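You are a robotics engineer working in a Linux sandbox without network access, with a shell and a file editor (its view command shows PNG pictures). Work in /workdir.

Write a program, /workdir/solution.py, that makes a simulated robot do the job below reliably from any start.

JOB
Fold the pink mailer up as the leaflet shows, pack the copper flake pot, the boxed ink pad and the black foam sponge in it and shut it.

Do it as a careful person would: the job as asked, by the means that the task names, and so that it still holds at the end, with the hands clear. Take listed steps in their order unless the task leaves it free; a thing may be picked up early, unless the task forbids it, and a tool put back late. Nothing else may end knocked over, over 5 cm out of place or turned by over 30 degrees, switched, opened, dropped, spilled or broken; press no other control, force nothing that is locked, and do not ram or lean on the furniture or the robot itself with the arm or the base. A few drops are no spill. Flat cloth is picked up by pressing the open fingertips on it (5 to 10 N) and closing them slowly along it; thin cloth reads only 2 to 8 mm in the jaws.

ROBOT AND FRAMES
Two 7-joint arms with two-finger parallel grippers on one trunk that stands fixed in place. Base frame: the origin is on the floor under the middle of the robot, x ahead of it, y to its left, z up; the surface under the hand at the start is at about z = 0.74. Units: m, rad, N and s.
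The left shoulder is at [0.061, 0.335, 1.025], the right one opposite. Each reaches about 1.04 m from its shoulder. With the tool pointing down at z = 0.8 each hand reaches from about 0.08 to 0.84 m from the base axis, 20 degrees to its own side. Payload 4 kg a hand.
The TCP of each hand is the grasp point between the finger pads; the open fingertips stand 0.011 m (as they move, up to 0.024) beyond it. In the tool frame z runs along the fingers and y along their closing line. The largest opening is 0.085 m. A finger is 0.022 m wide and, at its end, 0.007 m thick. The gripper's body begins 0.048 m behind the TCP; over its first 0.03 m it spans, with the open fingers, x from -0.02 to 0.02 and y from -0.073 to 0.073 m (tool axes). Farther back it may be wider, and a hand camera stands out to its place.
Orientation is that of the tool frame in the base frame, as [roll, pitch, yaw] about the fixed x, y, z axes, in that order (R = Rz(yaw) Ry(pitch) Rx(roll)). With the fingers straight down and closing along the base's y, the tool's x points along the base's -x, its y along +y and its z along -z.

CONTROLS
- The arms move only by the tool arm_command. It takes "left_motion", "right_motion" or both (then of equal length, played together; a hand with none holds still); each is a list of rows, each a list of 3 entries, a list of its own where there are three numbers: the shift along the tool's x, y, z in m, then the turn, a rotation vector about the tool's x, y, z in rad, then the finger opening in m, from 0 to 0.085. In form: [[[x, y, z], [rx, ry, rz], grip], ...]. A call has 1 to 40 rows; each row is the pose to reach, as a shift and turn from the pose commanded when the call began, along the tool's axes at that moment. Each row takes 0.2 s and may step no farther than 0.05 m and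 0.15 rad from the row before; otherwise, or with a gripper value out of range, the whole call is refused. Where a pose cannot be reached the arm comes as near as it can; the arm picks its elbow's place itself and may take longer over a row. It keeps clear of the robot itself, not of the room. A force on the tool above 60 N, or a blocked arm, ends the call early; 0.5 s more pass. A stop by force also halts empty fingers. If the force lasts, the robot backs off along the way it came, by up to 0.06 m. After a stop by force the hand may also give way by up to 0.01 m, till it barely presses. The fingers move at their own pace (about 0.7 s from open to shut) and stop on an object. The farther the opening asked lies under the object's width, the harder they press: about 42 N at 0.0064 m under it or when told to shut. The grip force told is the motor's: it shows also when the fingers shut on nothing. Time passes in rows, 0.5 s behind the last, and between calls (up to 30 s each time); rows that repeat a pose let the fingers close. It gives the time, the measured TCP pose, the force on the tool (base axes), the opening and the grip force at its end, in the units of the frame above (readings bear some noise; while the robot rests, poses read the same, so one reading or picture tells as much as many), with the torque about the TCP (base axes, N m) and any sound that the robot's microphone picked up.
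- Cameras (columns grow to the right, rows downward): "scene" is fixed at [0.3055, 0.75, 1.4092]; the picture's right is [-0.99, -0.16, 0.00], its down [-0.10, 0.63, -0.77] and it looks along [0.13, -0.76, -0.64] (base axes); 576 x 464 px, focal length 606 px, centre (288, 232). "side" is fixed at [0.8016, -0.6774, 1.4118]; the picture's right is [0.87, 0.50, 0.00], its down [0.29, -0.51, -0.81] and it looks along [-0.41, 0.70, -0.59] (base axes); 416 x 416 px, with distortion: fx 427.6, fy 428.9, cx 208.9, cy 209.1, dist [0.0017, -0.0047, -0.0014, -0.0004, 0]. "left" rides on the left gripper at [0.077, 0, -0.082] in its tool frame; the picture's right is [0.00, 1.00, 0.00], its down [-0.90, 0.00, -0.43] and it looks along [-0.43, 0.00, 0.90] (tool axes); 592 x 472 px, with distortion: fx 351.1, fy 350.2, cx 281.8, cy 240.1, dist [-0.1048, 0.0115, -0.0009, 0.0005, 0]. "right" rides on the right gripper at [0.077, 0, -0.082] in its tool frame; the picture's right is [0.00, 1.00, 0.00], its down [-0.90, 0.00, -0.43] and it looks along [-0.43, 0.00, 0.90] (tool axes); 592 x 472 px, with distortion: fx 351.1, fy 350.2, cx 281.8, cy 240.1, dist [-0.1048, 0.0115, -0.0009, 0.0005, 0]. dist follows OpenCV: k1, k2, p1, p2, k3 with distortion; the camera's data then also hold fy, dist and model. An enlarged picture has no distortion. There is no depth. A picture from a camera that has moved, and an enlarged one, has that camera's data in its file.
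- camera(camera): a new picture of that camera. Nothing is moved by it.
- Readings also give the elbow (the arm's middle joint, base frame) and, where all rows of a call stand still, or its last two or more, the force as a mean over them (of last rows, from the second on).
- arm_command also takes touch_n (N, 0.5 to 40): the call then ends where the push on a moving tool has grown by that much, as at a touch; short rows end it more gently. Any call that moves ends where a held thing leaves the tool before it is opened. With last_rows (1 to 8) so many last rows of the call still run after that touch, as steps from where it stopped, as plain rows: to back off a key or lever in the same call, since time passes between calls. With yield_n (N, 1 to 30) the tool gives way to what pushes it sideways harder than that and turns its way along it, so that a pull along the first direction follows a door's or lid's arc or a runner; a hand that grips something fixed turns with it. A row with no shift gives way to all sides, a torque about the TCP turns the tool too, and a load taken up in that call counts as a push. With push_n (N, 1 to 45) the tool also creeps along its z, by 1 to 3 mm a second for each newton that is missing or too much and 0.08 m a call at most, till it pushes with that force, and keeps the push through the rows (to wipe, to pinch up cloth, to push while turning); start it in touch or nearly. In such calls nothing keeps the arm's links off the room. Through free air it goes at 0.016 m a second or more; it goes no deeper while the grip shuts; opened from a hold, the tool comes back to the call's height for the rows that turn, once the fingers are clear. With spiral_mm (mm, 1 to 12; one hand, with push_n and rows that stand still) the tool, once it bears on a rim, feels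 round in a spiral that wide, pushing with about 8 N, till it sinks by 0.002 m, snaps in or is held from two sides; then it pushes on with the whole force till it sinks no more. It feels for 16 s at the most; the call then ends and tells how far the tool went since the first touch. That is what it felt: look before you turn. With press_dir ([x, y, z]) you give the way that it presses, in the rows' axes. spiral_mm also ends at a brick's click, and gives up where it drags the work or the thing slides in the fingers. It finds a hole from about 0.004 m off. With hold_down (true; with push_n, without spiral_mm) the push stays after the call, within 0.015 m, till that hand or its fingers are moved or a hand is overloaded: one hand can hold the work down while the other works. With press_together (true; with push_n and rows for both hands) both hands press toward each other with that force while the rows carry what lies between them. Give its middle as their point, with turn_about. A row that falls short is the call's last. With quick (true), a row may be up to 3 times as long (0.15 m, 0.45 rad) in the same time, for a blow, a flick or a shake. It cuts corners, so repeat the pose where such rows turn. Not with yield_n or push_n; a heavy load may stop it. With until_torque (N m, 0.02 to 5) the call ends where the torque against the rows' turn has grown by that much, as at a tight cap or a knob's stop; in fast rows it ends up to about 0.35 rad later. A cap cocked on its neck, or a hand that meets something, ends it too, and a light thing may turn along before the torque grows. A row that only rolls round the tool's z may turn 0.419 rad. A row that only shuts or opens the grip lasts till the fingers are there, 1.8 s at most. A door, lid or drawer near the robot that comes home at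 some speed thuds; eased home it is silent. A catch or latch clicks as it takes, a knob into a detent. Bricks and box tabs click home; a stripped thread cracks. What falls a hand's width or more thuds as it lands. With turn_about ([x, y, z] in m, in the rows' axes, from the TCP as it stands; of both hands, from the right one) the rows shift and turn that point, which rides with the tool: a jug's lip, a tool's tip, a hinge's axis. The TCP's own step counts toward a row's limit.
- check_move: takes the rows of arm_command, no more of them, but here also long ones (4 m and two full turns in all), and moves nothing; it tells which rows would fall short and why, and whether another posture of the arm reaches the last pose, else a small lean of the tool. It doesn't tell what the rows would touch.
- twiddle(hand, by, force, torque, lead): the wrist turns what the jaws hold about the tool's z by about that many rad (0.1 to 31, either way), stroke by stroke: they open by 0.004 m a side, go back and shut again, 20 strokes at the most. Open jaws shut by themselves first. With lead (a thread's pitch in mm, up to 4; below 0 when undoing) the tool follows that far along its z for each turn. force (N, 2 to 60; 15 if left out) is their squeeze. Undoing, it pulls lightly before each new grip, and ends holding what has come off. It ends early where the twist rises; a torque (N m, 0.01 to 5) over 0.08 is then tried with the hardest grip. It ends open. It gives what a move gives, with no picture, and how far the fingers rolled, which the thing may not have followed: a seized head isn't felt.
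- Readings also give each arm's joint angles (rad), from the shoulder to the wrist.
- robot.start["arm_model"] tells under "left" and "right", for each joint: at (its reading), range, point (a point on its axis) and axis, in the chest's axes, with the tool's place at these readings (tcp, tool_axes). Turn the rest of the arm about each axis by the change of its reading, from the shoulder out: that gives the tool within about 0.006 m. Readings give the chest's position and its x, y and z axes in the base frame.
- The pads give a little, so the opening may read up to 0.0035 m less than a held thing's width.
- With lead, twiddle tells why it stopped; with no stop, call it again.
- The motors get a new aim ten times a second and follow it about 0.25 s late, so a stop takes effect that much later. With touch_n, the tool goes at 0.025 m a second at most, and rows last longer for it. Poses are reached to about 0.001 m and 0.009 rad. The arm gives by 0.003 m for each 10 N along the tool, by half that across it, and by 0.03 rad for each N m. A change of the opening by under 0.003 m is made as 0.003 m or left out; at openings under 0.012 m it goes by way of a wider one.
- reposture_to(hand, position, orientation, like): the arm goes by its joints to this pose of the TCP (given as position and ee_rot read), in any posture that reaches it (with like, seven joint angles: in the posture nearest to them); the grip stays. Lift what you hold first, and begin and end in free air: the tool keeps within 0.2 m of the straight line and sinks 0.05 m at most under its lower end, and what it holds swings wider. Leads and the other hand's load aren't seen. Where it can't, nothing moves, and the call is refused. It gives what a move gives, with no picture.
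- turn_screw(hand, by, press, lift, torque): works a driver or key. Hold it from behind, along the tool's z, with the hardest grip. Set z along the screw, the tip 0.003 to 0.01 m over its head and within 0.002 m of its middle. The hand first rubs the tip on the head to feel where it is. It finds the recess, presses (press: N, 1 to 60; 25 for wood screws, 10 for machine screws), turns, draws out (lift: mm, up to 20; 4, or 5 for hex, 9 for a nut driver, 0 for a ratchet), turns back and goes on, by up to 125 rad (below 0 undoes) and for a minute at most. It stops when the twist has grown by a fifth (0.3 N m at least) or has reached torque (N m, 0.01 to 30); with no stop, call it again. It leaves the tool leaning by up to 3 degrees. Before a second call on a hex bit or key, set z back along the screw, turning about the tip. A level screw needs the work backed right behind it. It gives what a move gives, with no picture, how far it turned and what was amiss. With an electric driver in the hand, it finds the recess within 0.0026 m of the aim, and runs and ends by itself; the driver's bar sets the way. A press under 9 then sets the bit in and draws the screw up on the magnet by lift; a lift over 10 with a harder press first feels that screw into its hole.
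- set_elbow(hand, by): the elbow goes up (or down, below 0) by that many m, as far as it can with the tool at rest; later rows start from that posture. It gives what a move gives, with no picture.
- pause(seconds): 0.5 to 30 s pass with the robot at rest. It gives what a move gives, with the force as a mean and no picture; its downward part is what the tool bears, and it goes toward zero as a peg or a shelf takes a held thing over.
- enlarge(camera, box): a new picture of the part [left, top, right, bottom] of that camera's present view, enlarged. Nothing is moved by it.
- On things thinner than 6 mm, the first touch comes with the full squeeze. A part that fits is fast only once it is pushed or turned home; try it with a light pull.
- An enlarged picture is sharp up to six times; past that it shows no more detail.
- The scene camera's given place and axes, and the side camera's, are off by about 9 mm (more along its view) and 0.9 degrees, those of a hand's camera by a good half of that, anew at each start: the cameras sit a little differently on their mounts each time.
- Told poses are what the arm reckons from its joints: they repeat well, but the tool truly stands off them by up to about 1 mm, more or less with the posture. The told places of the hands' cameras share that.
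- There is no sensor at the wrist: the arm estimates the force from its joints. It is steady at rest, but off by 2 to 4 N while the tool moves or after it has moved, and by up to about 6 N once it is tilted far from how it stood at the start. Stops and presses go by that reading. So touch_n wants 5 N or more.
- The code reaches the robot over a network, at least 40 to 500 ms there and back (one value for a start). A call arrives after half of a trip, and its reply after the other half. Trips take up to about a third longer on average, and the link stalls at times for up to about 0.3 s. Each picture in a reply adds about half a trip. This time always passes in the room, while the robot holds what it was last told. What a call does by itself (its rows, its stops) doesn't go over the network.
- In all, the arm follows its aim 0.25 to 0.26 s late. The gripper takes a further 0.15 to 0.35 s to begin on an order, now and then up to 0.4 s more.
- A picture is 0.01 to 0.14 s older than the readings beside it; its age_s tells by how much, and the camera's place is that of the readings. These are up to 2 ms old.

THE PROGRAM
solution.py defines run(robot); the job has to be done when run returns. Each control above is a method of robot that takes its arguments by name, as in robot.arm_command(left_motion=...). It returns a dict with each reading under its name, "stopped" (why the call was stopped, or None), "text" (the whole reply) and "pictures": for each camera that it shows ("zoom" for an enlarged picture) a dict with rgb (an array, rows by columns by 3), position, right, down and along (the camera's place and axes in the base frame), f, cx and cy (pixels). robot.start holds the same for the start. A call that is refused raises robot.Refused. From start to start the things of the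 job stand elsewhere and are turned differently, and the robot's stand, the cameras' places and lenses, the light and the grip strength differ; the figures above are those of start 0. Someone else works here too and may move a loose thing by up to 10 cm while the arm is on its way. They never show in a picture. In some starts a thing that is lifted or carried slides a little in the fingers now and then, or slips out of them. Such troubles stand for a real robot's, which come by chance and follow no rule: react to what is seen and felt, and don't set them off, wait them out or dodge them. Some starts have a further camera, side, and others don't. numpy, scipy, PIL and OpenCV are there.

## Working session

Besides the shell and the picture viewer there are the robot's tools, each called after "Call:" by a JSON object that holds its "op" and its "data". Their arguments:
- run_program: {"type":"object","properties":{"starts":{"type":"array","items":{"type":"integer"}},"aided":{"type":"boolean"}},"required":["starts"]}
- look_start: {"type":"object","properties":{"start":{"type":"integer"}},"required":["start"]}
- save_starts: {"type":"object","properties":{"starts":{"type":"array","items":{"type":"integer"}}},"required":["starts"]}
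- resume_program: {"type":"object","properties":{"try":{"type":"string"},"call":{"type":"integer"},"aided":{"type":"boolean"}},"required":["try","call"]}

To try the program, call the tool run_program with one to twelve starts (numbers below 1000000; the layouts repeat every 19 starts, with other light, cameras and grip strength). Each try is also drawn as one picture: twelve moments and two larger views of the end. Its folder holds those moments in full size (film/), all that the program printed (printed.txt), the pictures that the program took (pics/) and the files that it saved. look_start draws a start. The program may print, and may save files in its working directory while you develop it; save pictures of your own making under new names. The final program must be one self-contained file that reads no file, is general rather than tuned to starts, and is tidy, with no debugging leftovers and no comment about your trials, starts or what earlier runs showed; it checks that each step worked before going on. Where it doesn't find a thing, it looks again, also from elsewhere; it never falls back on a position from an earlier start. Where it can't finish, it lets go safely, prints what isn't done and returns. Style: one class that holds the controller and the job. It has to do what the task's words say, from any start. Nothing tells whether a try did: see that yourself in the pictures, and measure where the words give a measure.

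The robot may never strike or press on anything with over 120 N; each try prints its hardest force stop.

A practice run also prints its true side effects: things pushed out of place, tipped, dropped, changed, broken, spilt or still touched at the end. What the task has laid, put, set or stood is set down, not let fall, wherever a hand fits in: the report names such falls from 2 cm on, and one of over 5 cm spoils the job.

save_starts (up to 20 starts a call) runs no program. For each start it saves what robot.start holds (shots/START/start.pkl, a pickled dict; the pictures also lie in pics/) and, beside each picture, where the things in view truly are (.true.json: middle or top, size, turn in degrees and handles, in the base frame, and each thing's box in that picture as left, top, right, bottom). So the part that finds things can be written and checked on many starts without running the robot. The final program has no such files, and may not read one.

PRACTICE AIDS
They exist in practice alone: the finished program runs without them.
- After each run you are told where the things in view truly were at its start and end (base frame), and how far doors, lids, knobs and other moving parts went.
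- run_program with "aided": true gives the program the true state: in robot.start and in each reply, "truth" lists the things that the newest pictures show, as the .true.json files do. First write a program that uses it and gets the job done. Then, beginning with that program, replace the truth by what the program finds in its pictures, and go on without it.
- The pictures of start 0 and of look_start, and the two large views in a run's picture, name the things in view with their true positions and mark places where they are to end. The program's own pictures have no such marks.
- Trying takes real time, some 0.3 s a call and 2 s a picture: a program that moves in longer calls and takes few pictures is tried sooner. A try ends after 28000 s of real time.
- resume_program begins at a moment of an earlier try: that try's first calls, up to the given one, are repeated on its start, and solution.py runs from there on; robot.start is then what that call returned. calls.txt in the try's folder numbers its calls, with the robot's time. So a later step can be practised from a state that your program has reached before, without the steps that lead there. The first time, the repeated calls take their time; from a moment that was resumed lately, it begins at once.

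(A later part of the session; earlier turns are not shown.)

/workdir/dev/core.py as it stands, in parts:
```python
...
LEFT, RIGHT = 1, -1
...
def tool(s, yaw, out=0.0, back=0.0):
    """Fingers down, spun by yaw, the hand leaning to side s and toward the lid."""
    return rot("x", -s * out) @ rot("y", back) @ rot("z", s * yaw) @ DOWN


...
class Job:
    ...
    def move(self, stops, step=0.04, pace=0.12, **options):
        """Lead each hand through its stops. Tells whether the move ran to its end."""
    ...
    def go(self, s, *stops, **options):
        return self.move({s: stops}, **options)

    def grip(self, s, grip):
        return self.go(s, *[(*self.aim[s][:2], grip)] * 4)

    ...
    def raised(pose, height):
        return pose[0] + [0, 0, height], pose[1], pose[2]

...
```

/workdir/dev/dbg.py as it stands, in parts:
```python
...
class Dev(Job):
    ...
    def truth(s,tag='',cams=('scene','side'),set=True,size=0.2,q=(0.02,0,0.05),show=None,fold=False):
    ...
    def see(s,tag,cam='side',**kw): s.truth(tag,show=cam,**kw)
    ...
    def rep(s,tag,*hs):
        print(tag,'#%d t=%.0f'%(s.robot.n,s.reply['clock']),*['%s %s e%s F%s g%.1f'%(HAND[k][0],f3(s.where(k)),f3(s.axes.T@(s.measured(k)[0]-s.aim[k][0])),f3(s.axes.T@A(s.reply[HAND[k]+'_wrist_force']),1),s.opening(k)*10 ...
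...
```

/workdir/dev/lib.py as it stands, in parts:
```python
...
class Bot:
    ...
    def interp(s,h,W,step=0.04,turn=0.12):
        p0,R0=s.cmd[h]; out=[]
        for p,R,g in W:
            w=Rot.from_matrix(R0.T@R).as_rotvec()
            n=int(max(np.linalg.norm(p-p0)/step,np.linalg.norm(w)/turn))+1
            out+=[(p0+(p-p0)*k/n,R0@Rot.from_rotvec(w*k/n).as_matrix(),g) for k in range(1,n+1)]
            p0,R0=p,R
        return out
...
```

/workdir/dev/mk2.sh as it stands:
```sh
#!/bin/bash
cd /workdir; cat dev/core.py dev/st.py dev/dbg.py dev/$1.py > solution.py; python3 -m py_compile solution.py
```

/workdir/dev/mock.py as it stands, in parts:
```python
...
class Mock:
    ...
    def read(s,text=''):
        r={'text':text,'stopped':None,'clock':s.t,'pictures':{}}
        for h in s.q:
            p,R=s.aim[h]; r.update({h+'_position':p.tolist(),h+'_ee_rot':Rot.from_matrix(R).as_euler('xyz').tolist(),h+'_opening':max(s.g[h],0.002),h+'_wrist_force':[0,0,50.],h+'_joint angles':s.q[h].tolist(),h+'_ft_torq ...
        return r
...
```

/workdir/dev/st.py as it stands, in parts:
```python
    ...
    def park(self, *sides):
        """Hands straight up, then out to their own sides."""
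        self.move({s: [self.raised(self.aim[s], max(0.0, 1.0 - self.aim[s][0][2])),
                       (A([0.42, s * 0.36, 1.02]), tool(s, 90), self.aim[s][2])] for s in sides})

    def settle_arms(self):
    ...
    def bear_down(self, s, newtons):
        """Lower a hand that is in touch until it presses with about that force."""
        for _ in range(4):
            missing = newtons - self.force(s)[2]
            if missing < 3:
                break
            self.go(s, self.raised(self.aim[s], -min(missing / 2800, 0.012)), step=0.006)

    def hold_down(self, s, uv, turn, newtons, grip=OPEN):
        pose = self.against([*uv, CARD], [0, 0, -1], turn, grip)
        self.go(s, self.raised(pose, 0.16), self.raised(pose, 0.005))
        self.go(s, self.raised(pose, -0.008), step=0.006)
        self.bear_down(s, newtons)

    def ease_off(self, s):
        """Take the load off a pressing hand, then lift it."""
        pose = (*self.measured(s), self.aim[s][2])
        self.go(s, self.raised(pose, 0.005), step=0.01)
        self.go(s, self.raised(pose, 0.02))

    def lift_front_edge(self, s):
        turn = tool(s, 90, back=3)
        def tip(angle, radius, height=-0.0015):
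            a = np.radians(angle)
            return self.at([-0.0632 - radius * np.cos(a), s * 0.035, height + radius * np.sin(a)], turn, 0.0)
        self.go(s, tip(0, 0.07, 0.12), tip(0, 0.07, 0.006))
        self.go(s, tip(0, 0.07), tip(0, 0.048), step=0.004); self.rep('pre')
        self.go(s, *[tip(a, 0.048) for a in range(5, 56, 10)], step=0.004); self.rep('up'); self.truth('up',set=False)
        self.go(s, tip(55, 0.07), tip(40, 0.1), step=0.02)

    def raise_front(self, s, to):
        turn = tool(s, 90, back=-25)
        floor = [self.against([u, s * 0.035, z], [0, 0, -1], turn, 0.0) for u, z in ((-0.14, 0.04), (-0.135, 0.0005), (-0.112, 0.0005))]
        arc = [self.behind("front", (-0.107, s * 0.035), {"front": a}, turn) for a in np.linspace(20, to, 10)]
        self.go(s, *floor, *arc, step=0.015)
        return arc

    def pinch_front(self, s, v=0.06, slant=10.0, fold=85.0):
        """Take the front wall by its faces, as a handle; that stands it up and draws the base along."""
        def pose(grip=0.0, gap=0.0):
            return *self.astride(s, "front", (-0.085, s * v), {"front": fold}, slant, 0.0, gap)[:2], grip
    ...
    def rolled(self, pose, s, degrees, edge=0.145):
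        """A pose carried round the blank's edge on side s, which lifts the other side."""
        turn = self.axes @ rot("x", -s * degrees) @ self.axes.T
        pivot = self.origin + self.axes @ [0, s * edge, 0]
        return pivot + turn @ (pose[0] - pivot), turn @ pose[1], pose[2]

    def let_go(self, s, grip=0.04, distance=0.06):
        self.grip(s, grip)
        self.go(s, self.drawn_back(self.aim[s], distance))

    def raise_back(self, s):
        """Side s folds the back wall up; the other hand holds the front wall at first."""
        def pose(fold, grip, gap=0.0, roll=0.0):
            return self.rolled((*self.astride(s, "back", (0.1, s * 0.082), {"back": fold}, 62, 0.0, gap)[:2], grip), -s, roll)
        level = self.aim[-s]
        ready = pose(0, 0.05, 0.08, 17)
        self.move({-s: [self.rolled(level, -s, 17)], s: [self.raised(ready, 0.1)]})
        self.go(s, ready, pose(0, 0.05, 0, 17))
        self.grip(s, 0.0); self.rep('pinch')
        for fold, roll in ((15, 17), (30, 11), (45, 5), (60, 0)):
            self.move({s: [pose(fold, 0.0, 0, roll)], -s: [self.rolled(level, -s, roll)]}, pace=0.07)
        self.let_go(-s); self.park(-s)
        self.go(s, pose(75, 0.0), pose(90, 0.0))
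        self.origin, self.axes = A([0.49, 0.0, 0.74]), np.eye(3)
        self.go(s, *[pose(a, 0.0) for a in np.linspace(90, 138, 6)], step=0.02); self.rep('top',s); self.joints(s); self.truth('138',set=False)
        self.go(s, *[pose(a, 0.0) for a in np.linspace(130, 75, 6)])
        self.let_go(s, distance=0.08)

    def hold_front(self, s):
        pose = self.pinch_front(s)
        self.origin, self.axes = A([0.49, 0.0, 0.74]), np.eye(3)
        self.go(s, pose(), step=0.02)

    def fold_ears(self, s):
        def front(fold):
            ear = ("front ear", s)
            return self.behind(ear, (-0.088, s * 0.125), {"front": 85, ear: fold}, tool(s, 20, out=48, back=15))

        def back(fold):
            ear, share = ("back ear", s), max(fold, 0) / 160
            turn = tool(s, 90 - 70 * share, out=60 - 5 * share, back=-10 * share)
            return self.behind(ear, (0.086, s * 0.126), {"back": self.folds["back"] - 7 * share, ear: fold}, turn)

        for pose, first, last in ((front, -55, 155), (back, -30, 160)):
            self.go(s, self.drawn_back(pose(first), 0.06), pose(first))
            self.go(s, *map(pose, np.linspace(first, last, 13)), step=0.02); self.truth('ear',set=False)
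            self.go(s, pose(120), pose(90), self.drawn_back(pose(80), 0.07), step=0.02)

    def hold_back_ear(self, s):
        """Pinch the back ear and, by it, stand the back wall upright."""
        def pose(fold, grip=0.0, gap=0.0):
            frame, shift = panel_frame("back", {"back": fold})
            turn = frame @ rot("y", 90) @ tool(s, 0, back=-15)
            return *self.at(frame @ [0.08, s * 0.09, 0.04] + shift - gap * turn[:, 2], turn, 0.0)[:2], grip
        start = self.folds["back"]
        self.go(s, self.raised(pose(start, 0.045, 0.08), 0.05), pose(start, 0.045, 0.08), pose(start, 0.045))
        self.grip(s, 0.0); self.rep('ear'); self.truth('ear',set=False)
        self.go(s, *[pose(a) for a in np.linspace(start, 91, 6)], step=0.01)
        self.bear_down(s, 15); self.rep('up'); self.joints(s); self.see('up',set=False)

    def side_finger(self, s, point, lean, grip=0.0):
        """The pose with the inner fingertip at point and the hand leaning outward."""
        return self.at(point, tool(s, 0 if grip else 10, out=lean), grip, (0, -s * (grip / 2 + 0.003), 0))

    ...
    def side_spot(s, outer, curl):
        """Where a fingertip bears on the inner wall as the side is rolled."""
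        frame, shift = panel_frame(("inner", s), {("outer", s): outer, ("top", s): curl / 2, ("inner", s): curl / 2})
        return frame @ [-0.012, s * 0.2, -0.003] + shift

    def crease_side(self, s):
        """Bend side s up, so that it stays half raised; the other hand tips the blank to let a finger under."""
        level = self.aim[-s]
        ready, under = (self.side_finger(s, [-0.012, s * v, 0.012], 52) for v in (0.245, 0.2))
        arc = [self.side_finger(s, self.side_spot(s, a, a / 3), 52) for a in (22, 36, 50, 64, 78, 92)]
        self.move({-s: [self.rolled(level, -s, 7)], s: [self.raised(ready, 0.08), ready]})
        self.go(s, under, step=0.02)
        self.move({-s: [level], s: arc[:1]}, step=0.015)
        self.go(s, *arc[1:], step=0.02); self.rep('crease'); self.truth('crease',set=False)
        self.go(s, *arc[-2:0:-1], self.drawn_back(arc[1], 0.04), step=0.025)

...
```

Call:
{"op": "resume_program", "data": {"try": "034_start8", "call": 62, "aided": true}}

```text
start 8: the program ran to its end; ended at 314 s after 81 calls; force stops 0; side effects: order box right dust is still touched; order box left back ear is still touched; order box right side is still touched; order box right roll is still touched; order box right inner is still touched; picture: runs/035_start8/film.png
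truly, at the start (base frame, m): pink mailer middle [0.376, 0.015, 0.741], turned -89.0 degrees; copper flake pot middle [0.301, 0.36, 0.756], turned 168.0 degrees; pink mailer inside top [0.38, 0.015, 0.743], turned -89.0 degrees; boxed ink pad middle [0.312, -0.302, 0.751], turned -135.0 degrees; black foam sponge middle [0.442, -0.252, 0.749]; pink mailer right inner wall middle [0.381, -0.179, 0.741], turned to 0.0 degrees (shut 90.0, open 0.0); pink mailer right back ear middle [0.466, -0.098, 0.741], turned to 0.0 degrees (shut 90.0, open 0.0); pink mailer right wall top middle [0.38, -0.145, 0.741], turned to 0.0 degrees (shut 90.0, open 0.0); pink mailer right lid wing middle [0.554, -0.086, 0.741], turned to 0.0 degrees (shut 90.0, open 0.0); pink mailer right outer wall middle [0.379, -0.11, 0.741], turned to -0.0 degrees (shut 90.0, open 0.0); pink mailer left back ear middle [0.46, 0.132, 0.741], turned to 0.0 degrees (shut 90.0, open 0.0); pink mailer left wall top middle [0.372, 0.175, 0.741], turned to 0.0 degrees (shut 90.0, open 0.0); pink mailer left outer wall middle [0.373, 0.14, 0.741], turned to -0.0 degrees (shut 90.0, open 0.0); pink mailer left inner wall middle [0.371, 0.209, 0.741], turned to 0.0 degrees (shut 90.0, open 0.0); pink mailer right front ear middle [0.292, -0.102, 0.741], turned to -0.0 degrees (shut 90.0, open 0.0); pink mailer left lid wing middle [0.548, 0.125, 0.741], turned to 0.0 degrees (shut 90.0, open 0.0)
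truly, at the end (base frame, m): pink mailer middle [0.49, 0.007, 0.741], turned -94.0 degrees; copper flake pot middle [0.301, 0.36, 0.756], turned 168.0 degrees; pink mailer inside top [0.494, 0.007, 0.743], turned -94.0 degrees; boxed ink pad middle [0.312, -0.302, 0.751], turned -135.0 degrees; black foam sponge middle [0.444, -0.253, 0.749]; pink mailer right wall top middle [0.483, -0.09, 0.804], turned to 95.8 degrees (shut 90.0, open 0.0); pink mailer left back ear middle [0.526, 0.093, 0.771], turned to 95.0 degrees (shut 90.0, open 0.0); pink mailer right outer wall middle [0.483, -0.09, 0.773], turned to 82.6 degrees (shut 90.0, open 0.0); pink mailer right inner wall middle [0.485, -0.056, 0.802], turned to 5.7 degrees (shut 90.0, open 0.0); pink mailer left outer wall middle [0.497, 0.123, 0.764], turned to 44.8 degrees (shut 90.0, open 0.0); pink mailer right back ear middle [0.514, -0.085, 0.771], turned to 89.2 degrees (shut 90.0, open 0.0); pink mailer right lid wing middle [0.523, -0.068, 0.861], turned to 112.9 degrees (shut 90.0, open 0.0); pink mailer right front ear middle [0.404, -0.094, 0.769], turned to -46.6 degrees (shut 90.0, open 0.0); pink mailer left inner wall middle [0.501, 0.17, 0.815], turned to 1.3 degrees (shut 90.0, open 0.0); pink mailer left front ear middle [0.42, 0.121, 0.769], turned to -40.2 degrees (shut 90.0, open 0.0); pink mailer left lid wing middle [0.556, 0.108, 0.86], turned to 0.6 degrees (shut 90.0, open 0.0)
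truly, parts that move: pink mailer right inner wall turns from 90 (shut) to 0 (open) degrees: 0 at the start, 0 to 12.2 on the way, 5.7 at the end; pink mailer right back ear turns from 90 (shut) to 0 (open) degrees: 0 at the start, -0.6 to 147.9 on the way, 89.2 at the end; pink mailer right wall top turns from 90 (shut) to 0 (open) degrees: 0 at the start, 0 to 96 on the way, 95.8 at the end; pink mailer right lid wing turns from 90 (shut) to 0 (open) degrees: 0 at the start, 0 to 168.7 on the way, 112.9 at the end; pink mailer right outer wall turns from 90 (shut) to 0 (open) degrees: -0 at the start, -0 to 90.4 on the way, 82.6 at the end; pink mailer left back ear turns from 90 (shut) to 0 (open) degrees: 0 at the start, -1.5 to 155.1 on the way, 95 at the end; pink mailer left wall top turns from 90 (shut) to 0 (open) degrees: 0 at the start, 0 to 16.3 on the way, 3.5 at the end; pink mailer left outer wall turns from 90 (shut) to 0 (open) degrees: -0 at the start, -0 to 91.6 on the way, 44.8 at the end
 1.4] F[-0.7 -1.4 -0.5] g0.0
  #21 crease B=55 F=85 Lbe=-1 Lfe=-23 Li=1 Lo=1 Lt=1 Rbe=91 Rfe=-65 Ri=12 Ro=90 Rt=15 Rw=9 ([0.49, 0.001, 0.743], 0.0, 1)
  #28 R ears B~=55 Lfe=-23 Li=1 Lt=1 Lw=1 Rbe=80 Rfe=-39 Ri=1 Ro=45 Rt=4 Rw=9 ([0.49, 0.0, 0.741], 0.0, 0)
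  #35 ear B=56 F=85 Lbe=-1 Lfe=-41 Li=1 Lt=1 Lw=1 Rbe=80 Rfe=-39 Ri=1 Ro=44 Rt=4 ([0.49, 0.0, 0.742], 0.0, 0)
  #40 ear B=48 F=85 Lbe=153 Lt=1 Rfe=-39 Ri=1 Ro=44 Rt=4 ([0.491, -0.001, 0.742], -1.0, 0)
crease #45 t=248 l [-13.3 74.4 102.3] e[-0.8 -0.8 0.4] F[0.3 2.4 -0.3] g0.0 r [-59.0 -60.4 31.0] e[-0.1 -0.5 1.1] F[-2.0 -0.5 0.5] g2.9
  #47 crease F=85 Lbe=93 Lfe=-67 Li=12 Lo=92 Lt=15 Rbe=80 Rfe=-39 Ri=1 Ro=44 Rt=4 ([0.491, 0.0, 0.742], 0.0, 0)
  #52 ears B=52 F=85 Lbe=84 Lfe=-41 Lo=45 Rbe=80 Rfe=-39 Ri=1 Ro=44 Rt=4 Rw=9 ([0.491, 0.0, 0.742], 0.0, 0)
ear #54 t=267 l [39.4 89.1 43.8] e[-1.0 -0.9 0.1] F[0.5 -0.6 0.9] g2.9 r [-58.9 -59.8 31.2] e[0.0 0.2 1.3] F[-1.5 0.3 0.9] g2.9
  #56 ear B=53 F=85 Lbe=90 Li=1 Lo=45 Lt=4 Rfe=-39 Ri=1 Ro=44 Rt=4 ([0.491, 0.0, 0.742], 0.0, 0)
up #60 t=275 l [17.1 88.1 22.5] e[-0.8 -1.8 6.7] F[-4.8 1.3 13.7] g3.1 r [-58.6 -59.7 31.4] e[0.4 0.3 1.5] F[1.1 0.8 -0.3] g3.1
left [  2.  52. -52. 109.  78.  49.  81.]
  #62 up B=92 F=85 Lbe=91 Lfe=-41 Li=1 Lo=45 Lt=4 Rbe=88 Rfe=-39 Ro=43 Rt=4 ([0.491, -0.001, 0.742], -1.0, 0)
  #67 held B=92 F=82 Lbe=91 Lfe=-41 Li=1 Lo=45 Lt=4 Rbe=88 ([0.491, -0.001, 0.741], -1.0, 0)
88 #69 t=295 l [21.1 91.8 22.1] e[3.2 1.7 6.3] F[1.4 3.9 11.8] g3.1 r [-11.8 -86.1 74.3] e[0.2 -0.5 2.2] F[-0.7 -2.4 3.9] g60.0
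  #71 88 B~=87 Lbe=95 Lfe=-40 Li=1 Lo=45 Lt=4 Rbe=89 Rfe=-47 Ri=2 Ro=88 Rt=6 Rw=86 ([0.49, 0.007, 0.742], -4.0, 0)
   >> 72 stopped in row 12 (right hand): the held thing left the tool; the commanded pose is now the measured one
120 #72 t=300 l [20.6 92.3 22.3] e[0.0 0.0 0.0] F[-1.3 0.4 1.1] g3.1 r [-10.9 -74.2 54.6] e[0.0 0.0 0.0] F[0.2 -1.3 3.2] g48.7
  #74 120 B~=87 Lbe=95 Lfe=-40 Li=1 Lo=45 Lt=4 Rbe=89 Rfe=-47 Ri=9 Ro=88 Rt=45 Rw=169 ([0.49, 0.007, 0.742], -4.0, 0)
165 #75 t=304 l [21.0 92.2 23.1] e[0.4 -0.1 0.8] F[0.0 0.5 2.2] g3.1 r [-10.5 -83.2 37.4] e[1.3 2.5 6.8] F[-2.5 -0.8 14.1] g34.8
  #77 165 B~=88 Lbe=95 Lfe=-40 Li=1 Lo=45 Rbe=89 Rfe=-47 Ri=3 Ro=84 Rt=91 Rw=108 ([0.49, 0.007, 0.741], -4.0, 0)
180 #79 t=313 l [21.0 92.2 23.0] e[0.4 -0.1 0.7] F[-0.1 1.0 2.4] g3.1 r [-10.8 -87.0 35.9] e[1.0 2.9 7.6] F[-4.5 -0.1 16.1] g36.0
  #81 180 B~=89 Lbe=95 Lfe=-40 Li=1 Lo=45 Rbe=89 Rfe=-47 Ri=6 Ro=83 Rt=96 Rw=113 ([0.49, 0.007, 0.741], -4.0, 0)
```

View /workdir/runs/035_start8/sheet0.jpg

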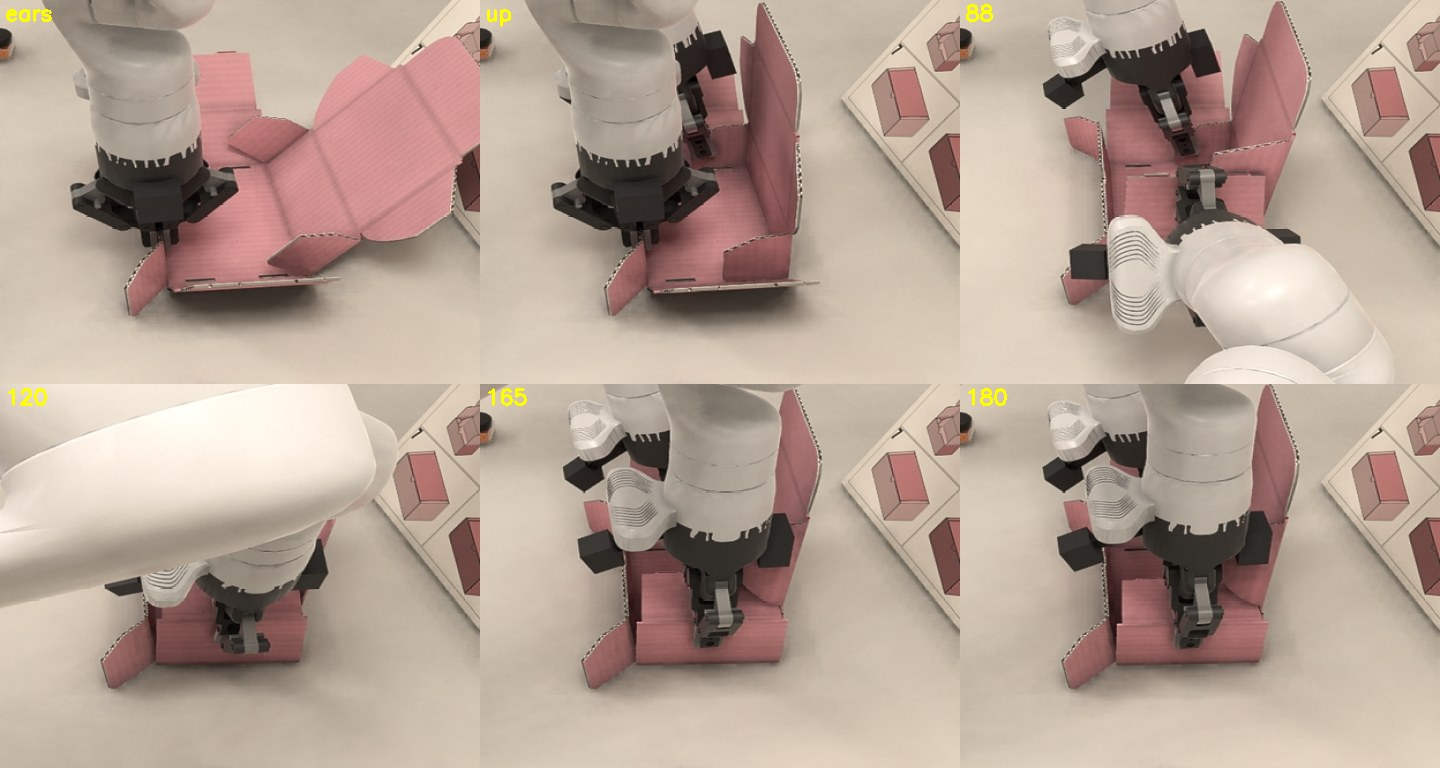

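```bash
cd /workdir; head -5 runs/035_start8/printed.txt | cut -c1-220
```

```text
  #2 start B~=70 Lfe=-23 Li=1 Lt=1 Lw=1 Rfe=-23 ([0.491, 0.001, 0.741], 0.0, 0)
  #9 ear B=67 F=85 Lbe=-1 Lfe=-23 Lt=1 Rfe=-39 ([0.49, 0.0, 0.742], 0.0, 0)
  #14 ear B=55 F=85 Lbe=-1 Lfe=-23 Li=1 Lo=1 Lt=1 Rbe=148 Rfe=-39 Rw=9 ([0.49, 0.002, 0.742], 1.0, 0)
crease #19 t=188 l [-59.8 59.5 31.5] e[-0.8 -0.4 1.6] F[1.0 0.9 3.6] g2.9 r [-12.8 -75.7 103.3] e[-0.3 -0.5 1.4] F[-0.7 -1.4 -0.5] g0.0
  #21 crease B=55 F=85 Lbe=-1 Lfe=-23 Li=1 Lo=1 Lt=1 Rbe=91 Rfe=-65 Ri=12 Ro=90 Rt=15 Rw=9 ([0.49, 0.001, 0.743], 0.0, 1)
```

```bash
cd /workdir; python3 -c "
from PIL import Image; import glob
P='runs/035_start8/'
z=sorted(glob.glob(P+'pics/*zoom.png')); s=sorted(glob.glob(P+'pics/*scene.png'))
ims=[Image.open(z[-1]).crop((60,150,330,370)),Image.open(s[-1]).crop((190,150,370,300))]
F=Image.open(P+'film.png'); print(F.size)
W=Image.new('RGB',(1500,620))
for k,i in enumerate(ims): W.paste(i.resize((750,620),Image.LANCZOS),(750*k,0))
W.save('tmp/v.jpg',quality=88)"
```

```text
(1280, 1000)
```

View /workdir/tmp/v.jpg

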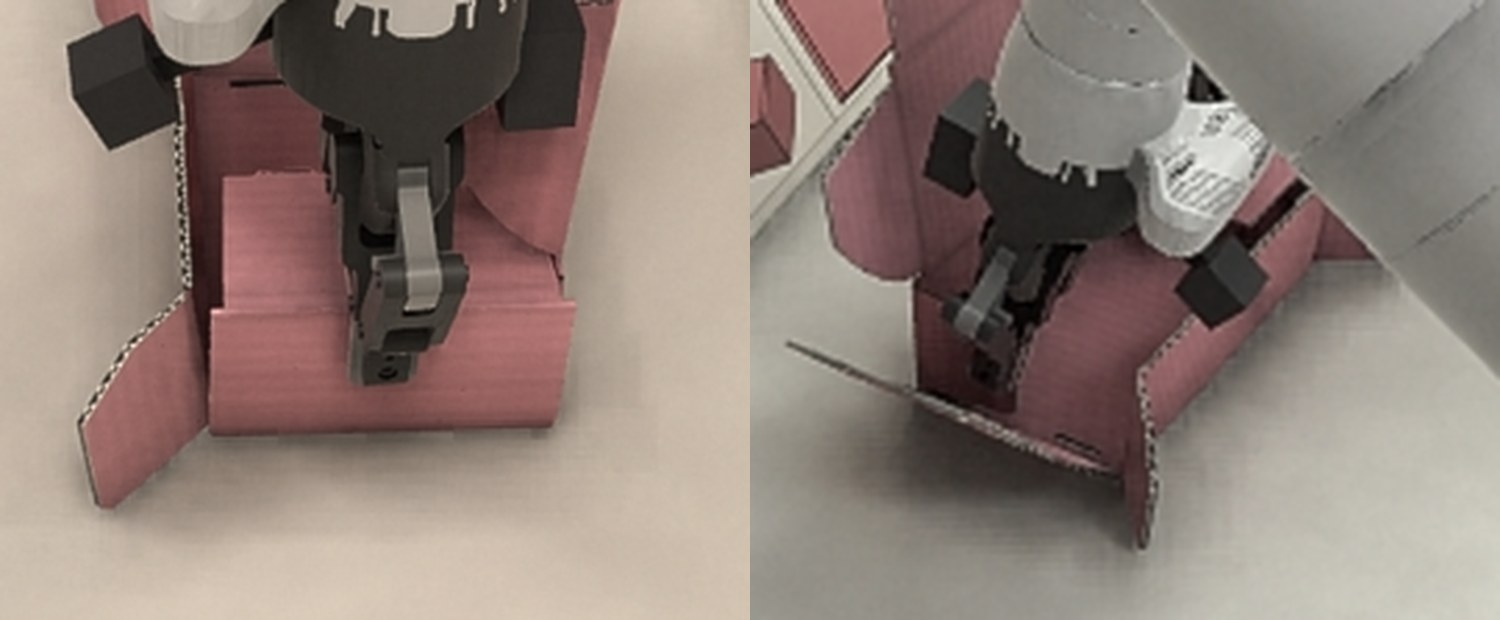

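```bash
cd /workdir
python3 - <<'EOF'
s=open('dev/st.py').read()
s=s.replace("((front, -55, 155), (back, -30, 160))","((front, -35, 155), (back, -30, 155))").replace("; self.truth('ear',set=False)\n            self.go(s, pose(120)","\n            self.go(s, pose(120)")
s=s.replace('''        self.go(s, *[pose(a) for a in np.linspace(start, 91, 6)], step=0.01)
        self.bear_down(s, 15); self.rep''','''        self.go(s, *[pose(a) for a in np.linspace(start, 87, 6)], step=0.01); self.rep''')
s=s[:s.index('    def crease_side')]
s+='''    def side_astride(self, s, curl):
        point, lean = self.side_spot(s, 90, curl), np.interp(curl, [50, 90, 135, 180], [58, 36, 14, 0])
        return self.side_finger(s, point, lean, (0.098 - s * point[1]) / np.cos(np.radians(lean)) - 0.006)

    def raise_side(self, s):
        """Sweep side s up and over until the jaws are astride it; the other hand tips the blank to let a finger under."""
        level = self.aim[-s]
        ready, under = (self.side_finger(s, [-0.012, s * v, 0.012], 52) for v in (0.245, 0.2))
        arc = [self.side_finger(s, self.side_spot(s, a, a / 2), 52) for a in (22, 36, 50)]
        arc += [self.side_finger(s, self.side_spot(s, 50 + 38 * k, 25 + 25 * k), 52 + 6 * k, 0.012 + 0.045 * k) for k in np.linspace(0, 1, 10)]
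        self.move({-s: [self.rolled(level, -s, 7)], s: [self.raised(ready, 0.08), ready]})
        self.go(s, under, step=0.02)
        self.move({-s: [level], s: arc[:1]}, step=0.015)
        self.go(s, *arc[1:], step=0.02); self.rep('88'); self.truth('88',set=False)
        self.go(s, *[self.side_astride(s, curl) for curl in range(55, 96, 5)]); self.rep('95'); self.see('95',set=False,fold=True)

    def lock_side(self, s):
        self.go(s, *[self.side_astride(s, curl) for curl in range(100, 136, 5)]); self.rep('135'); self.see('135',set=False)
        self.go(s, *[self.side_astride(s, curl) for curl in range(140, 166, 5)]); self.rep('165'); self.see('165',set=False)
        self.go(s, *[self.side_astride(s, curl) for curl in range(170, 181, 5)]); self.grip(s, 0.0); self.rep('180'); self.see('180',set=False)
'''
open('dev/st.py','w').write(s)
EOF
cat > dev/x1.py <<'EOF'
def exp(b):
    b.folds={'front':78,'back':68}; b.truth('start'); s=RIGHT; b.settle_arms()
    b.hold_down(-s,(0.024,s*0.02),tool(-s,180,back=22),42); b.lift_front_edge(s); b.truth('lifted')
    arc=b.raise_front(s,143); b.truth('F',set=False); b.go(s,*arc[-2:3:-1],step=0.015); b.go(s,b.raised(b.aim[s],0.1)); b.ease_off(-s); b.park(LEFT,RIGHT); b.truth('Fup')
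    b.pinch_front(-s,0.04,0,88); b.raise_back(s); b.park(s); b.settle_arms(); b.truth('walls',fold=True); b.folds['back']-=3
    b.hold_front(RIGHT); b.fold_ears(LEFT); b.park(LEFT); b.let_go(RIGHT); b.park(RIGHT); b.truth('L ears',fold=True)
    b.hold_front(LEFT); b.fold_ears(RIGHT); b.truth('ears',set=False,fold=True)
    b.raise_side(RIGHT); b.let_go(LEFT); b.park(LEFT); b.see('alone',fold=True)
    b.hold_back_ear(LEFT); b.lock_side(RIGHT)
EOF
sed -i "s/; self.rep('pre')//; s/; self.rep('up'); self.truth('up',set=False)//; s/; self.rep('pinch')//; s/; self.rep('top',s); self.joints(s); self.truth('138',set=False)//" dev/st.py
dev/mk2.sh x1
```

```text
(no output)
```

Call:
{"op": "run_program", "data": {"starts": [8], "aided": true}}

```text
start 8: the program ran to its end; ended at 240 s after 108 calls; force stops 0; side effects: order box left back ear is still touched; order box right side is still touched; order box right inner is still touched; picture: runs/036_start8/film.png
truly, at the start (base frame, m): pink mailer middle [0.376, 0.015, 0.741], turned -89.0 degrees; copper flake pot middle [0.301, 0.36, 0.756], turned 168.0 degrees; pink mailer inside top [0.38, 0.015, 0.743], turned -89.0 degrees; boxed ink pad middle [0.312, -0.302, 0.751], turned -135.0 degrees; black foam sponge middle [0.442, -0.252, 0.749]; pink mailer right inner wall middle [0.381, -0.179, 0.741], turned to 0.0 degrees (shut 90.0, open 0.0); pink mailer right back ear middle [0.466, -0.098, 0.741], turned to 0.0 degrees (shut 90.0, open 0.0); pink mailer right wall top middle [0.38, -0.145, 0.741], turned to 0.0 degrees (shut 90.0, open 0.0); pink mailer right lid wing middle [0.554, -0.086, 0.741], turned to 0.0 degrees (shut 90.0, open 0.0); pink mailer right outer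 wall middle [0.379, -0.11, 0.741], turned to -0.0 degrees (shut 90.0, open 0.0); pink mailer left back ear middle [0.46, 0.132, 0.741], turned to 0.0 degrees (shut 90.0, open 0.0); pink mailer left wall top middle [0.372, 0.175, 0.741], turned to 0.0 degrees (shut 90.0, open 0.0); pink mailer left outer wall middle [0.373, 0.14, 0.741], turned to -0.0 degrees (shut 90.0, open 0.0); pink mailer left inner wall middle [0.371, 0.209, 0.741], turned to 0.0 degrees (shut 90.0, open 0.0); pink mailer right front ear middle [0.292, -0.102, 0.741], turned to -0.0 degrees (shut 90.0, open 0.0); pink mailer left lid wing middle [0.548, 0.125, 0.741], turned to 0.0 degrees (shut 90.0, open 0.0)
truly, at the end (base frame, m): pink mailer middle [0.492, 0.004, 0.741], turned -89.0 degrees; copper flake pot middle [0.301, 0.36, 0.756], turned 168.0 degrees; pink mailer inside top [0.496, 0.004, 0.743], turned -89.0 degrees; boxed ink pad middle [0.312, -0.302, 0.751], turned -135.0 degrees; black foam sponge middle [0.435, -0.256, 0.749]; pink mailer right wall top middle [0.493, -0.086, 0.807], turned to 47.2 degrees (shut 90.0, open 0.0); pink mailer right inner wall middle [0.493, -0.08, 0.778], turned to 124.3 degrees (shut 90.0, open 0.0); pink mailer left back ear middle [0.524, 0.095, 0.773], turned to 89.1 degrees (shut 90.0, open 0.0); pink mailer right outer wall middle [0.493, -0.089, 0.773], turned to 90.4 degrees (shut 90.0, open 0.0); pink mailer right front ear middle [0.454, -0.087, 0.776], turned to 89.8 degrees (shut 90.0, open 0.0); pink mailer right back ear middle [0.526, -0.086, 0.773], turned to 90.1 degrees (shut 90.0, open 0.0); pink mailer left front ear middle [0.451, 0.099, 0.776], turned to 77.0 degrees (shut 90.0, open 0.0); pink mailer left outer wall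 middle [0.49, 0.129, 0.742], turned to 0.4 degrees (shut 90.0, open 0.0); pink mailer left lid wing middle [0.553, 0.11, 0.86], turned to 1.3 degrees (shut 90.0, open 0.0); pink mailer left wall top middle [0.49, 0.164, 0.742], turned to 0.9 degrees (shut 90.0, open 0.0); pink mailer right lid wing middle [0.556, -0.101, 0.86], turned to 0.0 degrees (shut 90.0, open 0.0)
truly, parts that move: pink mailer right inner wall turns from 90 (shut) to 0 (open) degrees: 0 at the start, 0 to 124.3 on the way, 124.3 at the end; pink mailer right back ear turns from 90 (shut) to 0 (open) degrees: 0 at the start, -0.3 to 148.7 on the way, 90.1 at the end; pink mailer right wall top turns from 90 (shut) to 0 (open) degrees: 0 at the start, 0 to 47.2 on the way, 47.2 at the end; pink mailer right lid wing turns from 90 (shut) to 0 (open) degrees: 0 at the start, 0 to 0 on the way, 0 at the end; pink mailer right outer wall turns from 90 (shut) to 0 (open) degrees: -0 at the start, -0 to 90.6 on the way, 90.4 at the end; pink mailer left back ear turns from 90 (shut) to 0 (open) degrees: 0 at the start, -1.4 to 145.8 on the way, 89.1 at the end; pink mailer left wall top turns from 90 (shut) to 0 (open) degrees: 0 at the start, 0 to 8.6 on the way, 0.9 at the end; pink mailer left outer wall turns from 90 (shut) to 0 (open) degrees: -0 at the start, -0 to 6.1 on the way, 0.4 at the end
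  #2 start  ([0.376, 0.015, 0.741], 1.0, 0)
  #16 lifted F=8 ([0.385, 0.013, 0.741], 2.0, 0)
  #19 F F=138 Lfe=-6 Rfe=-6 ([0.389, 0.013, 0.741], 2.0, 0)
   >> 22 stopped in row 3 (left hand): the held thing left the tool; the commanded pose is now the measured one
  #26 Fup Lfe=-1 Rfe=-1 ([0.388, 0.013, 0.741], 2.0, 0)
  #50 walls B~=65 Lfe=-1 Li=1 Lt=1 Lw=1 Rfe=-1 ([0.49, 0.002, 0.741], -1.0, 0)
  #65 L ears B~=51 Lbe=74 Lfe=77 Li=1 Lt=1 Lw=1 Rfe=-1 ([0.49, -0.001, 0.741], 0.0, 0)
  #76 ears B~=46 F=85 Lbe=74 Lfe=77 Lt=1 Rbe=77 Rfe=78 ([0.491, 0.001, 0.742], 0.0, 0)
88 #80 t=201 l [-58.9 61.1 30.2] e[0.0 1.0 0.4] F[-0.3 0.6 1.6] g2.9 r [-11.6 -85.9 72.6] e[0.4 -0.2 0.6] F[1.4 -0.2 2.9] g57.6
  #82 88 B=47 F=85 Lbe=74 Lfe=77 Lo=1 Lt=1 Rbe=93 Rfe=90 Ri=13 Ro=90 Rt=22 ([0.491, 0.002, 0.741], 0.0, 0)
95 #83 t=205 l [-59.0 61.7 30.2] e[-0.1 1.5 0.4] F[-0.8 2.2 1.4] g2.9 r [-12.4 -75.6 60.5] e[-0.4 -0.9 5.1] F[-4.1 -3.0 11.2] g50.4
  #86 95 B=48 F=85 Lbe=74 Lfe=77 Lo=1 Lt=1 Rbe=91 Rfe=90 Ri=80 Ro=90 Rt=6 ([0.491, 0.003, 0.741], 0.0, 0)
  #91 alone B=49 F=84 Lbe=74 Lfe=77 Rbe=92 Rfe=90 Ri=79 Ro=90 Rt=11 ([0.491, 0.005, 0.741], 0.0, 0)
ear #93 t=223 l [42.1 90.3 44.1] e[-0.7 0.3 -0.4] F[-0.6 -1.4 -1.1] g2.9 r [-12.9 -79.9 57.1] e[0.1 -0.1 1.8] F[-1.9 0.0 4.1] g49.7
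  #95 ear B=50 Lbe=90 Lfe=77 Lt=1 Lw=1 Rbe=92 Rfe=90 Ri=78 Ro=90 Rt=14 ([0.491, 0.005, 0.741], 0.0, 0)
up #96 t=228 l [19.5 90.5 27.1] e[0.2 0.4 0.1] F[2.3 0.2 -0.7] g2.9 r [-12.8 -79.9 55.3] e[0.2 0.1 0.1] F[-3.2 1.4 1.5] g49.2
left [  5.  48. -42. 104.  61.  43.  97.]
  #98 up B~=87 Lbe=90 Lfe=77 Lt=1 Lw=1 Rbe=89 Rfe=89 Ri=76 Ro=88 Rt=21 ([0.492, 0.005, 0.741], 1.0, 0)
135 #99 t=231 l [19.5 90.0 27.1] e[0.2 -0.1 0.1] F[1.9 0.6 -1.1] g2.9 r [-11.8 -78.7 40.3] e[0.2 -0.5 0.5] F[-1.3 -0.8 2.6] g34.1
  #101 135 B~=87 Lbe=90 Lfe=77 Lt=1 Lw=1 Rbe=90 Rfe=89 Ri=110 Ro=90 Rt=24 ([0.492, 0.005, 0.741], 1.0, 0)
165 #102 t=235 l [19.4 89.5 27.1] e[0.1 -0.6 0.1] F[2.1 -1.3 -0.4] g2.9 r [-11.8 -82.9 34.2] e[0.2 2.9 3.6] F[-1.0 3.1 8.6] g25.7
  #104 165 B~=87 Lbe=89 Lfe=77 Lt=1 Lw=1 Rbe=90 Rfe=89 Ri=118 Ro=90 Rt=34 ([0.492, 0.004, 0.742], 1.0, 0)
180 #106 t=239 l [19.2 89.5 27.1] e[-0.1 -0.6 0.1] F[2.0 -2.5 -0.4] g2.9 r [-11.8 -86.4 33.6] e[0.2 3.8 5.3] F[-1.6 3.8 8.4] g19.2
  #108 180 B~=87 Lbe=89 Lfe=77 Lt=1 Lw=1 Rbe=90 Rfe=90 Ri=118 Ro=90 Rt=45 ([0.492, 0.004, 0.741], 1.0, 0)
```

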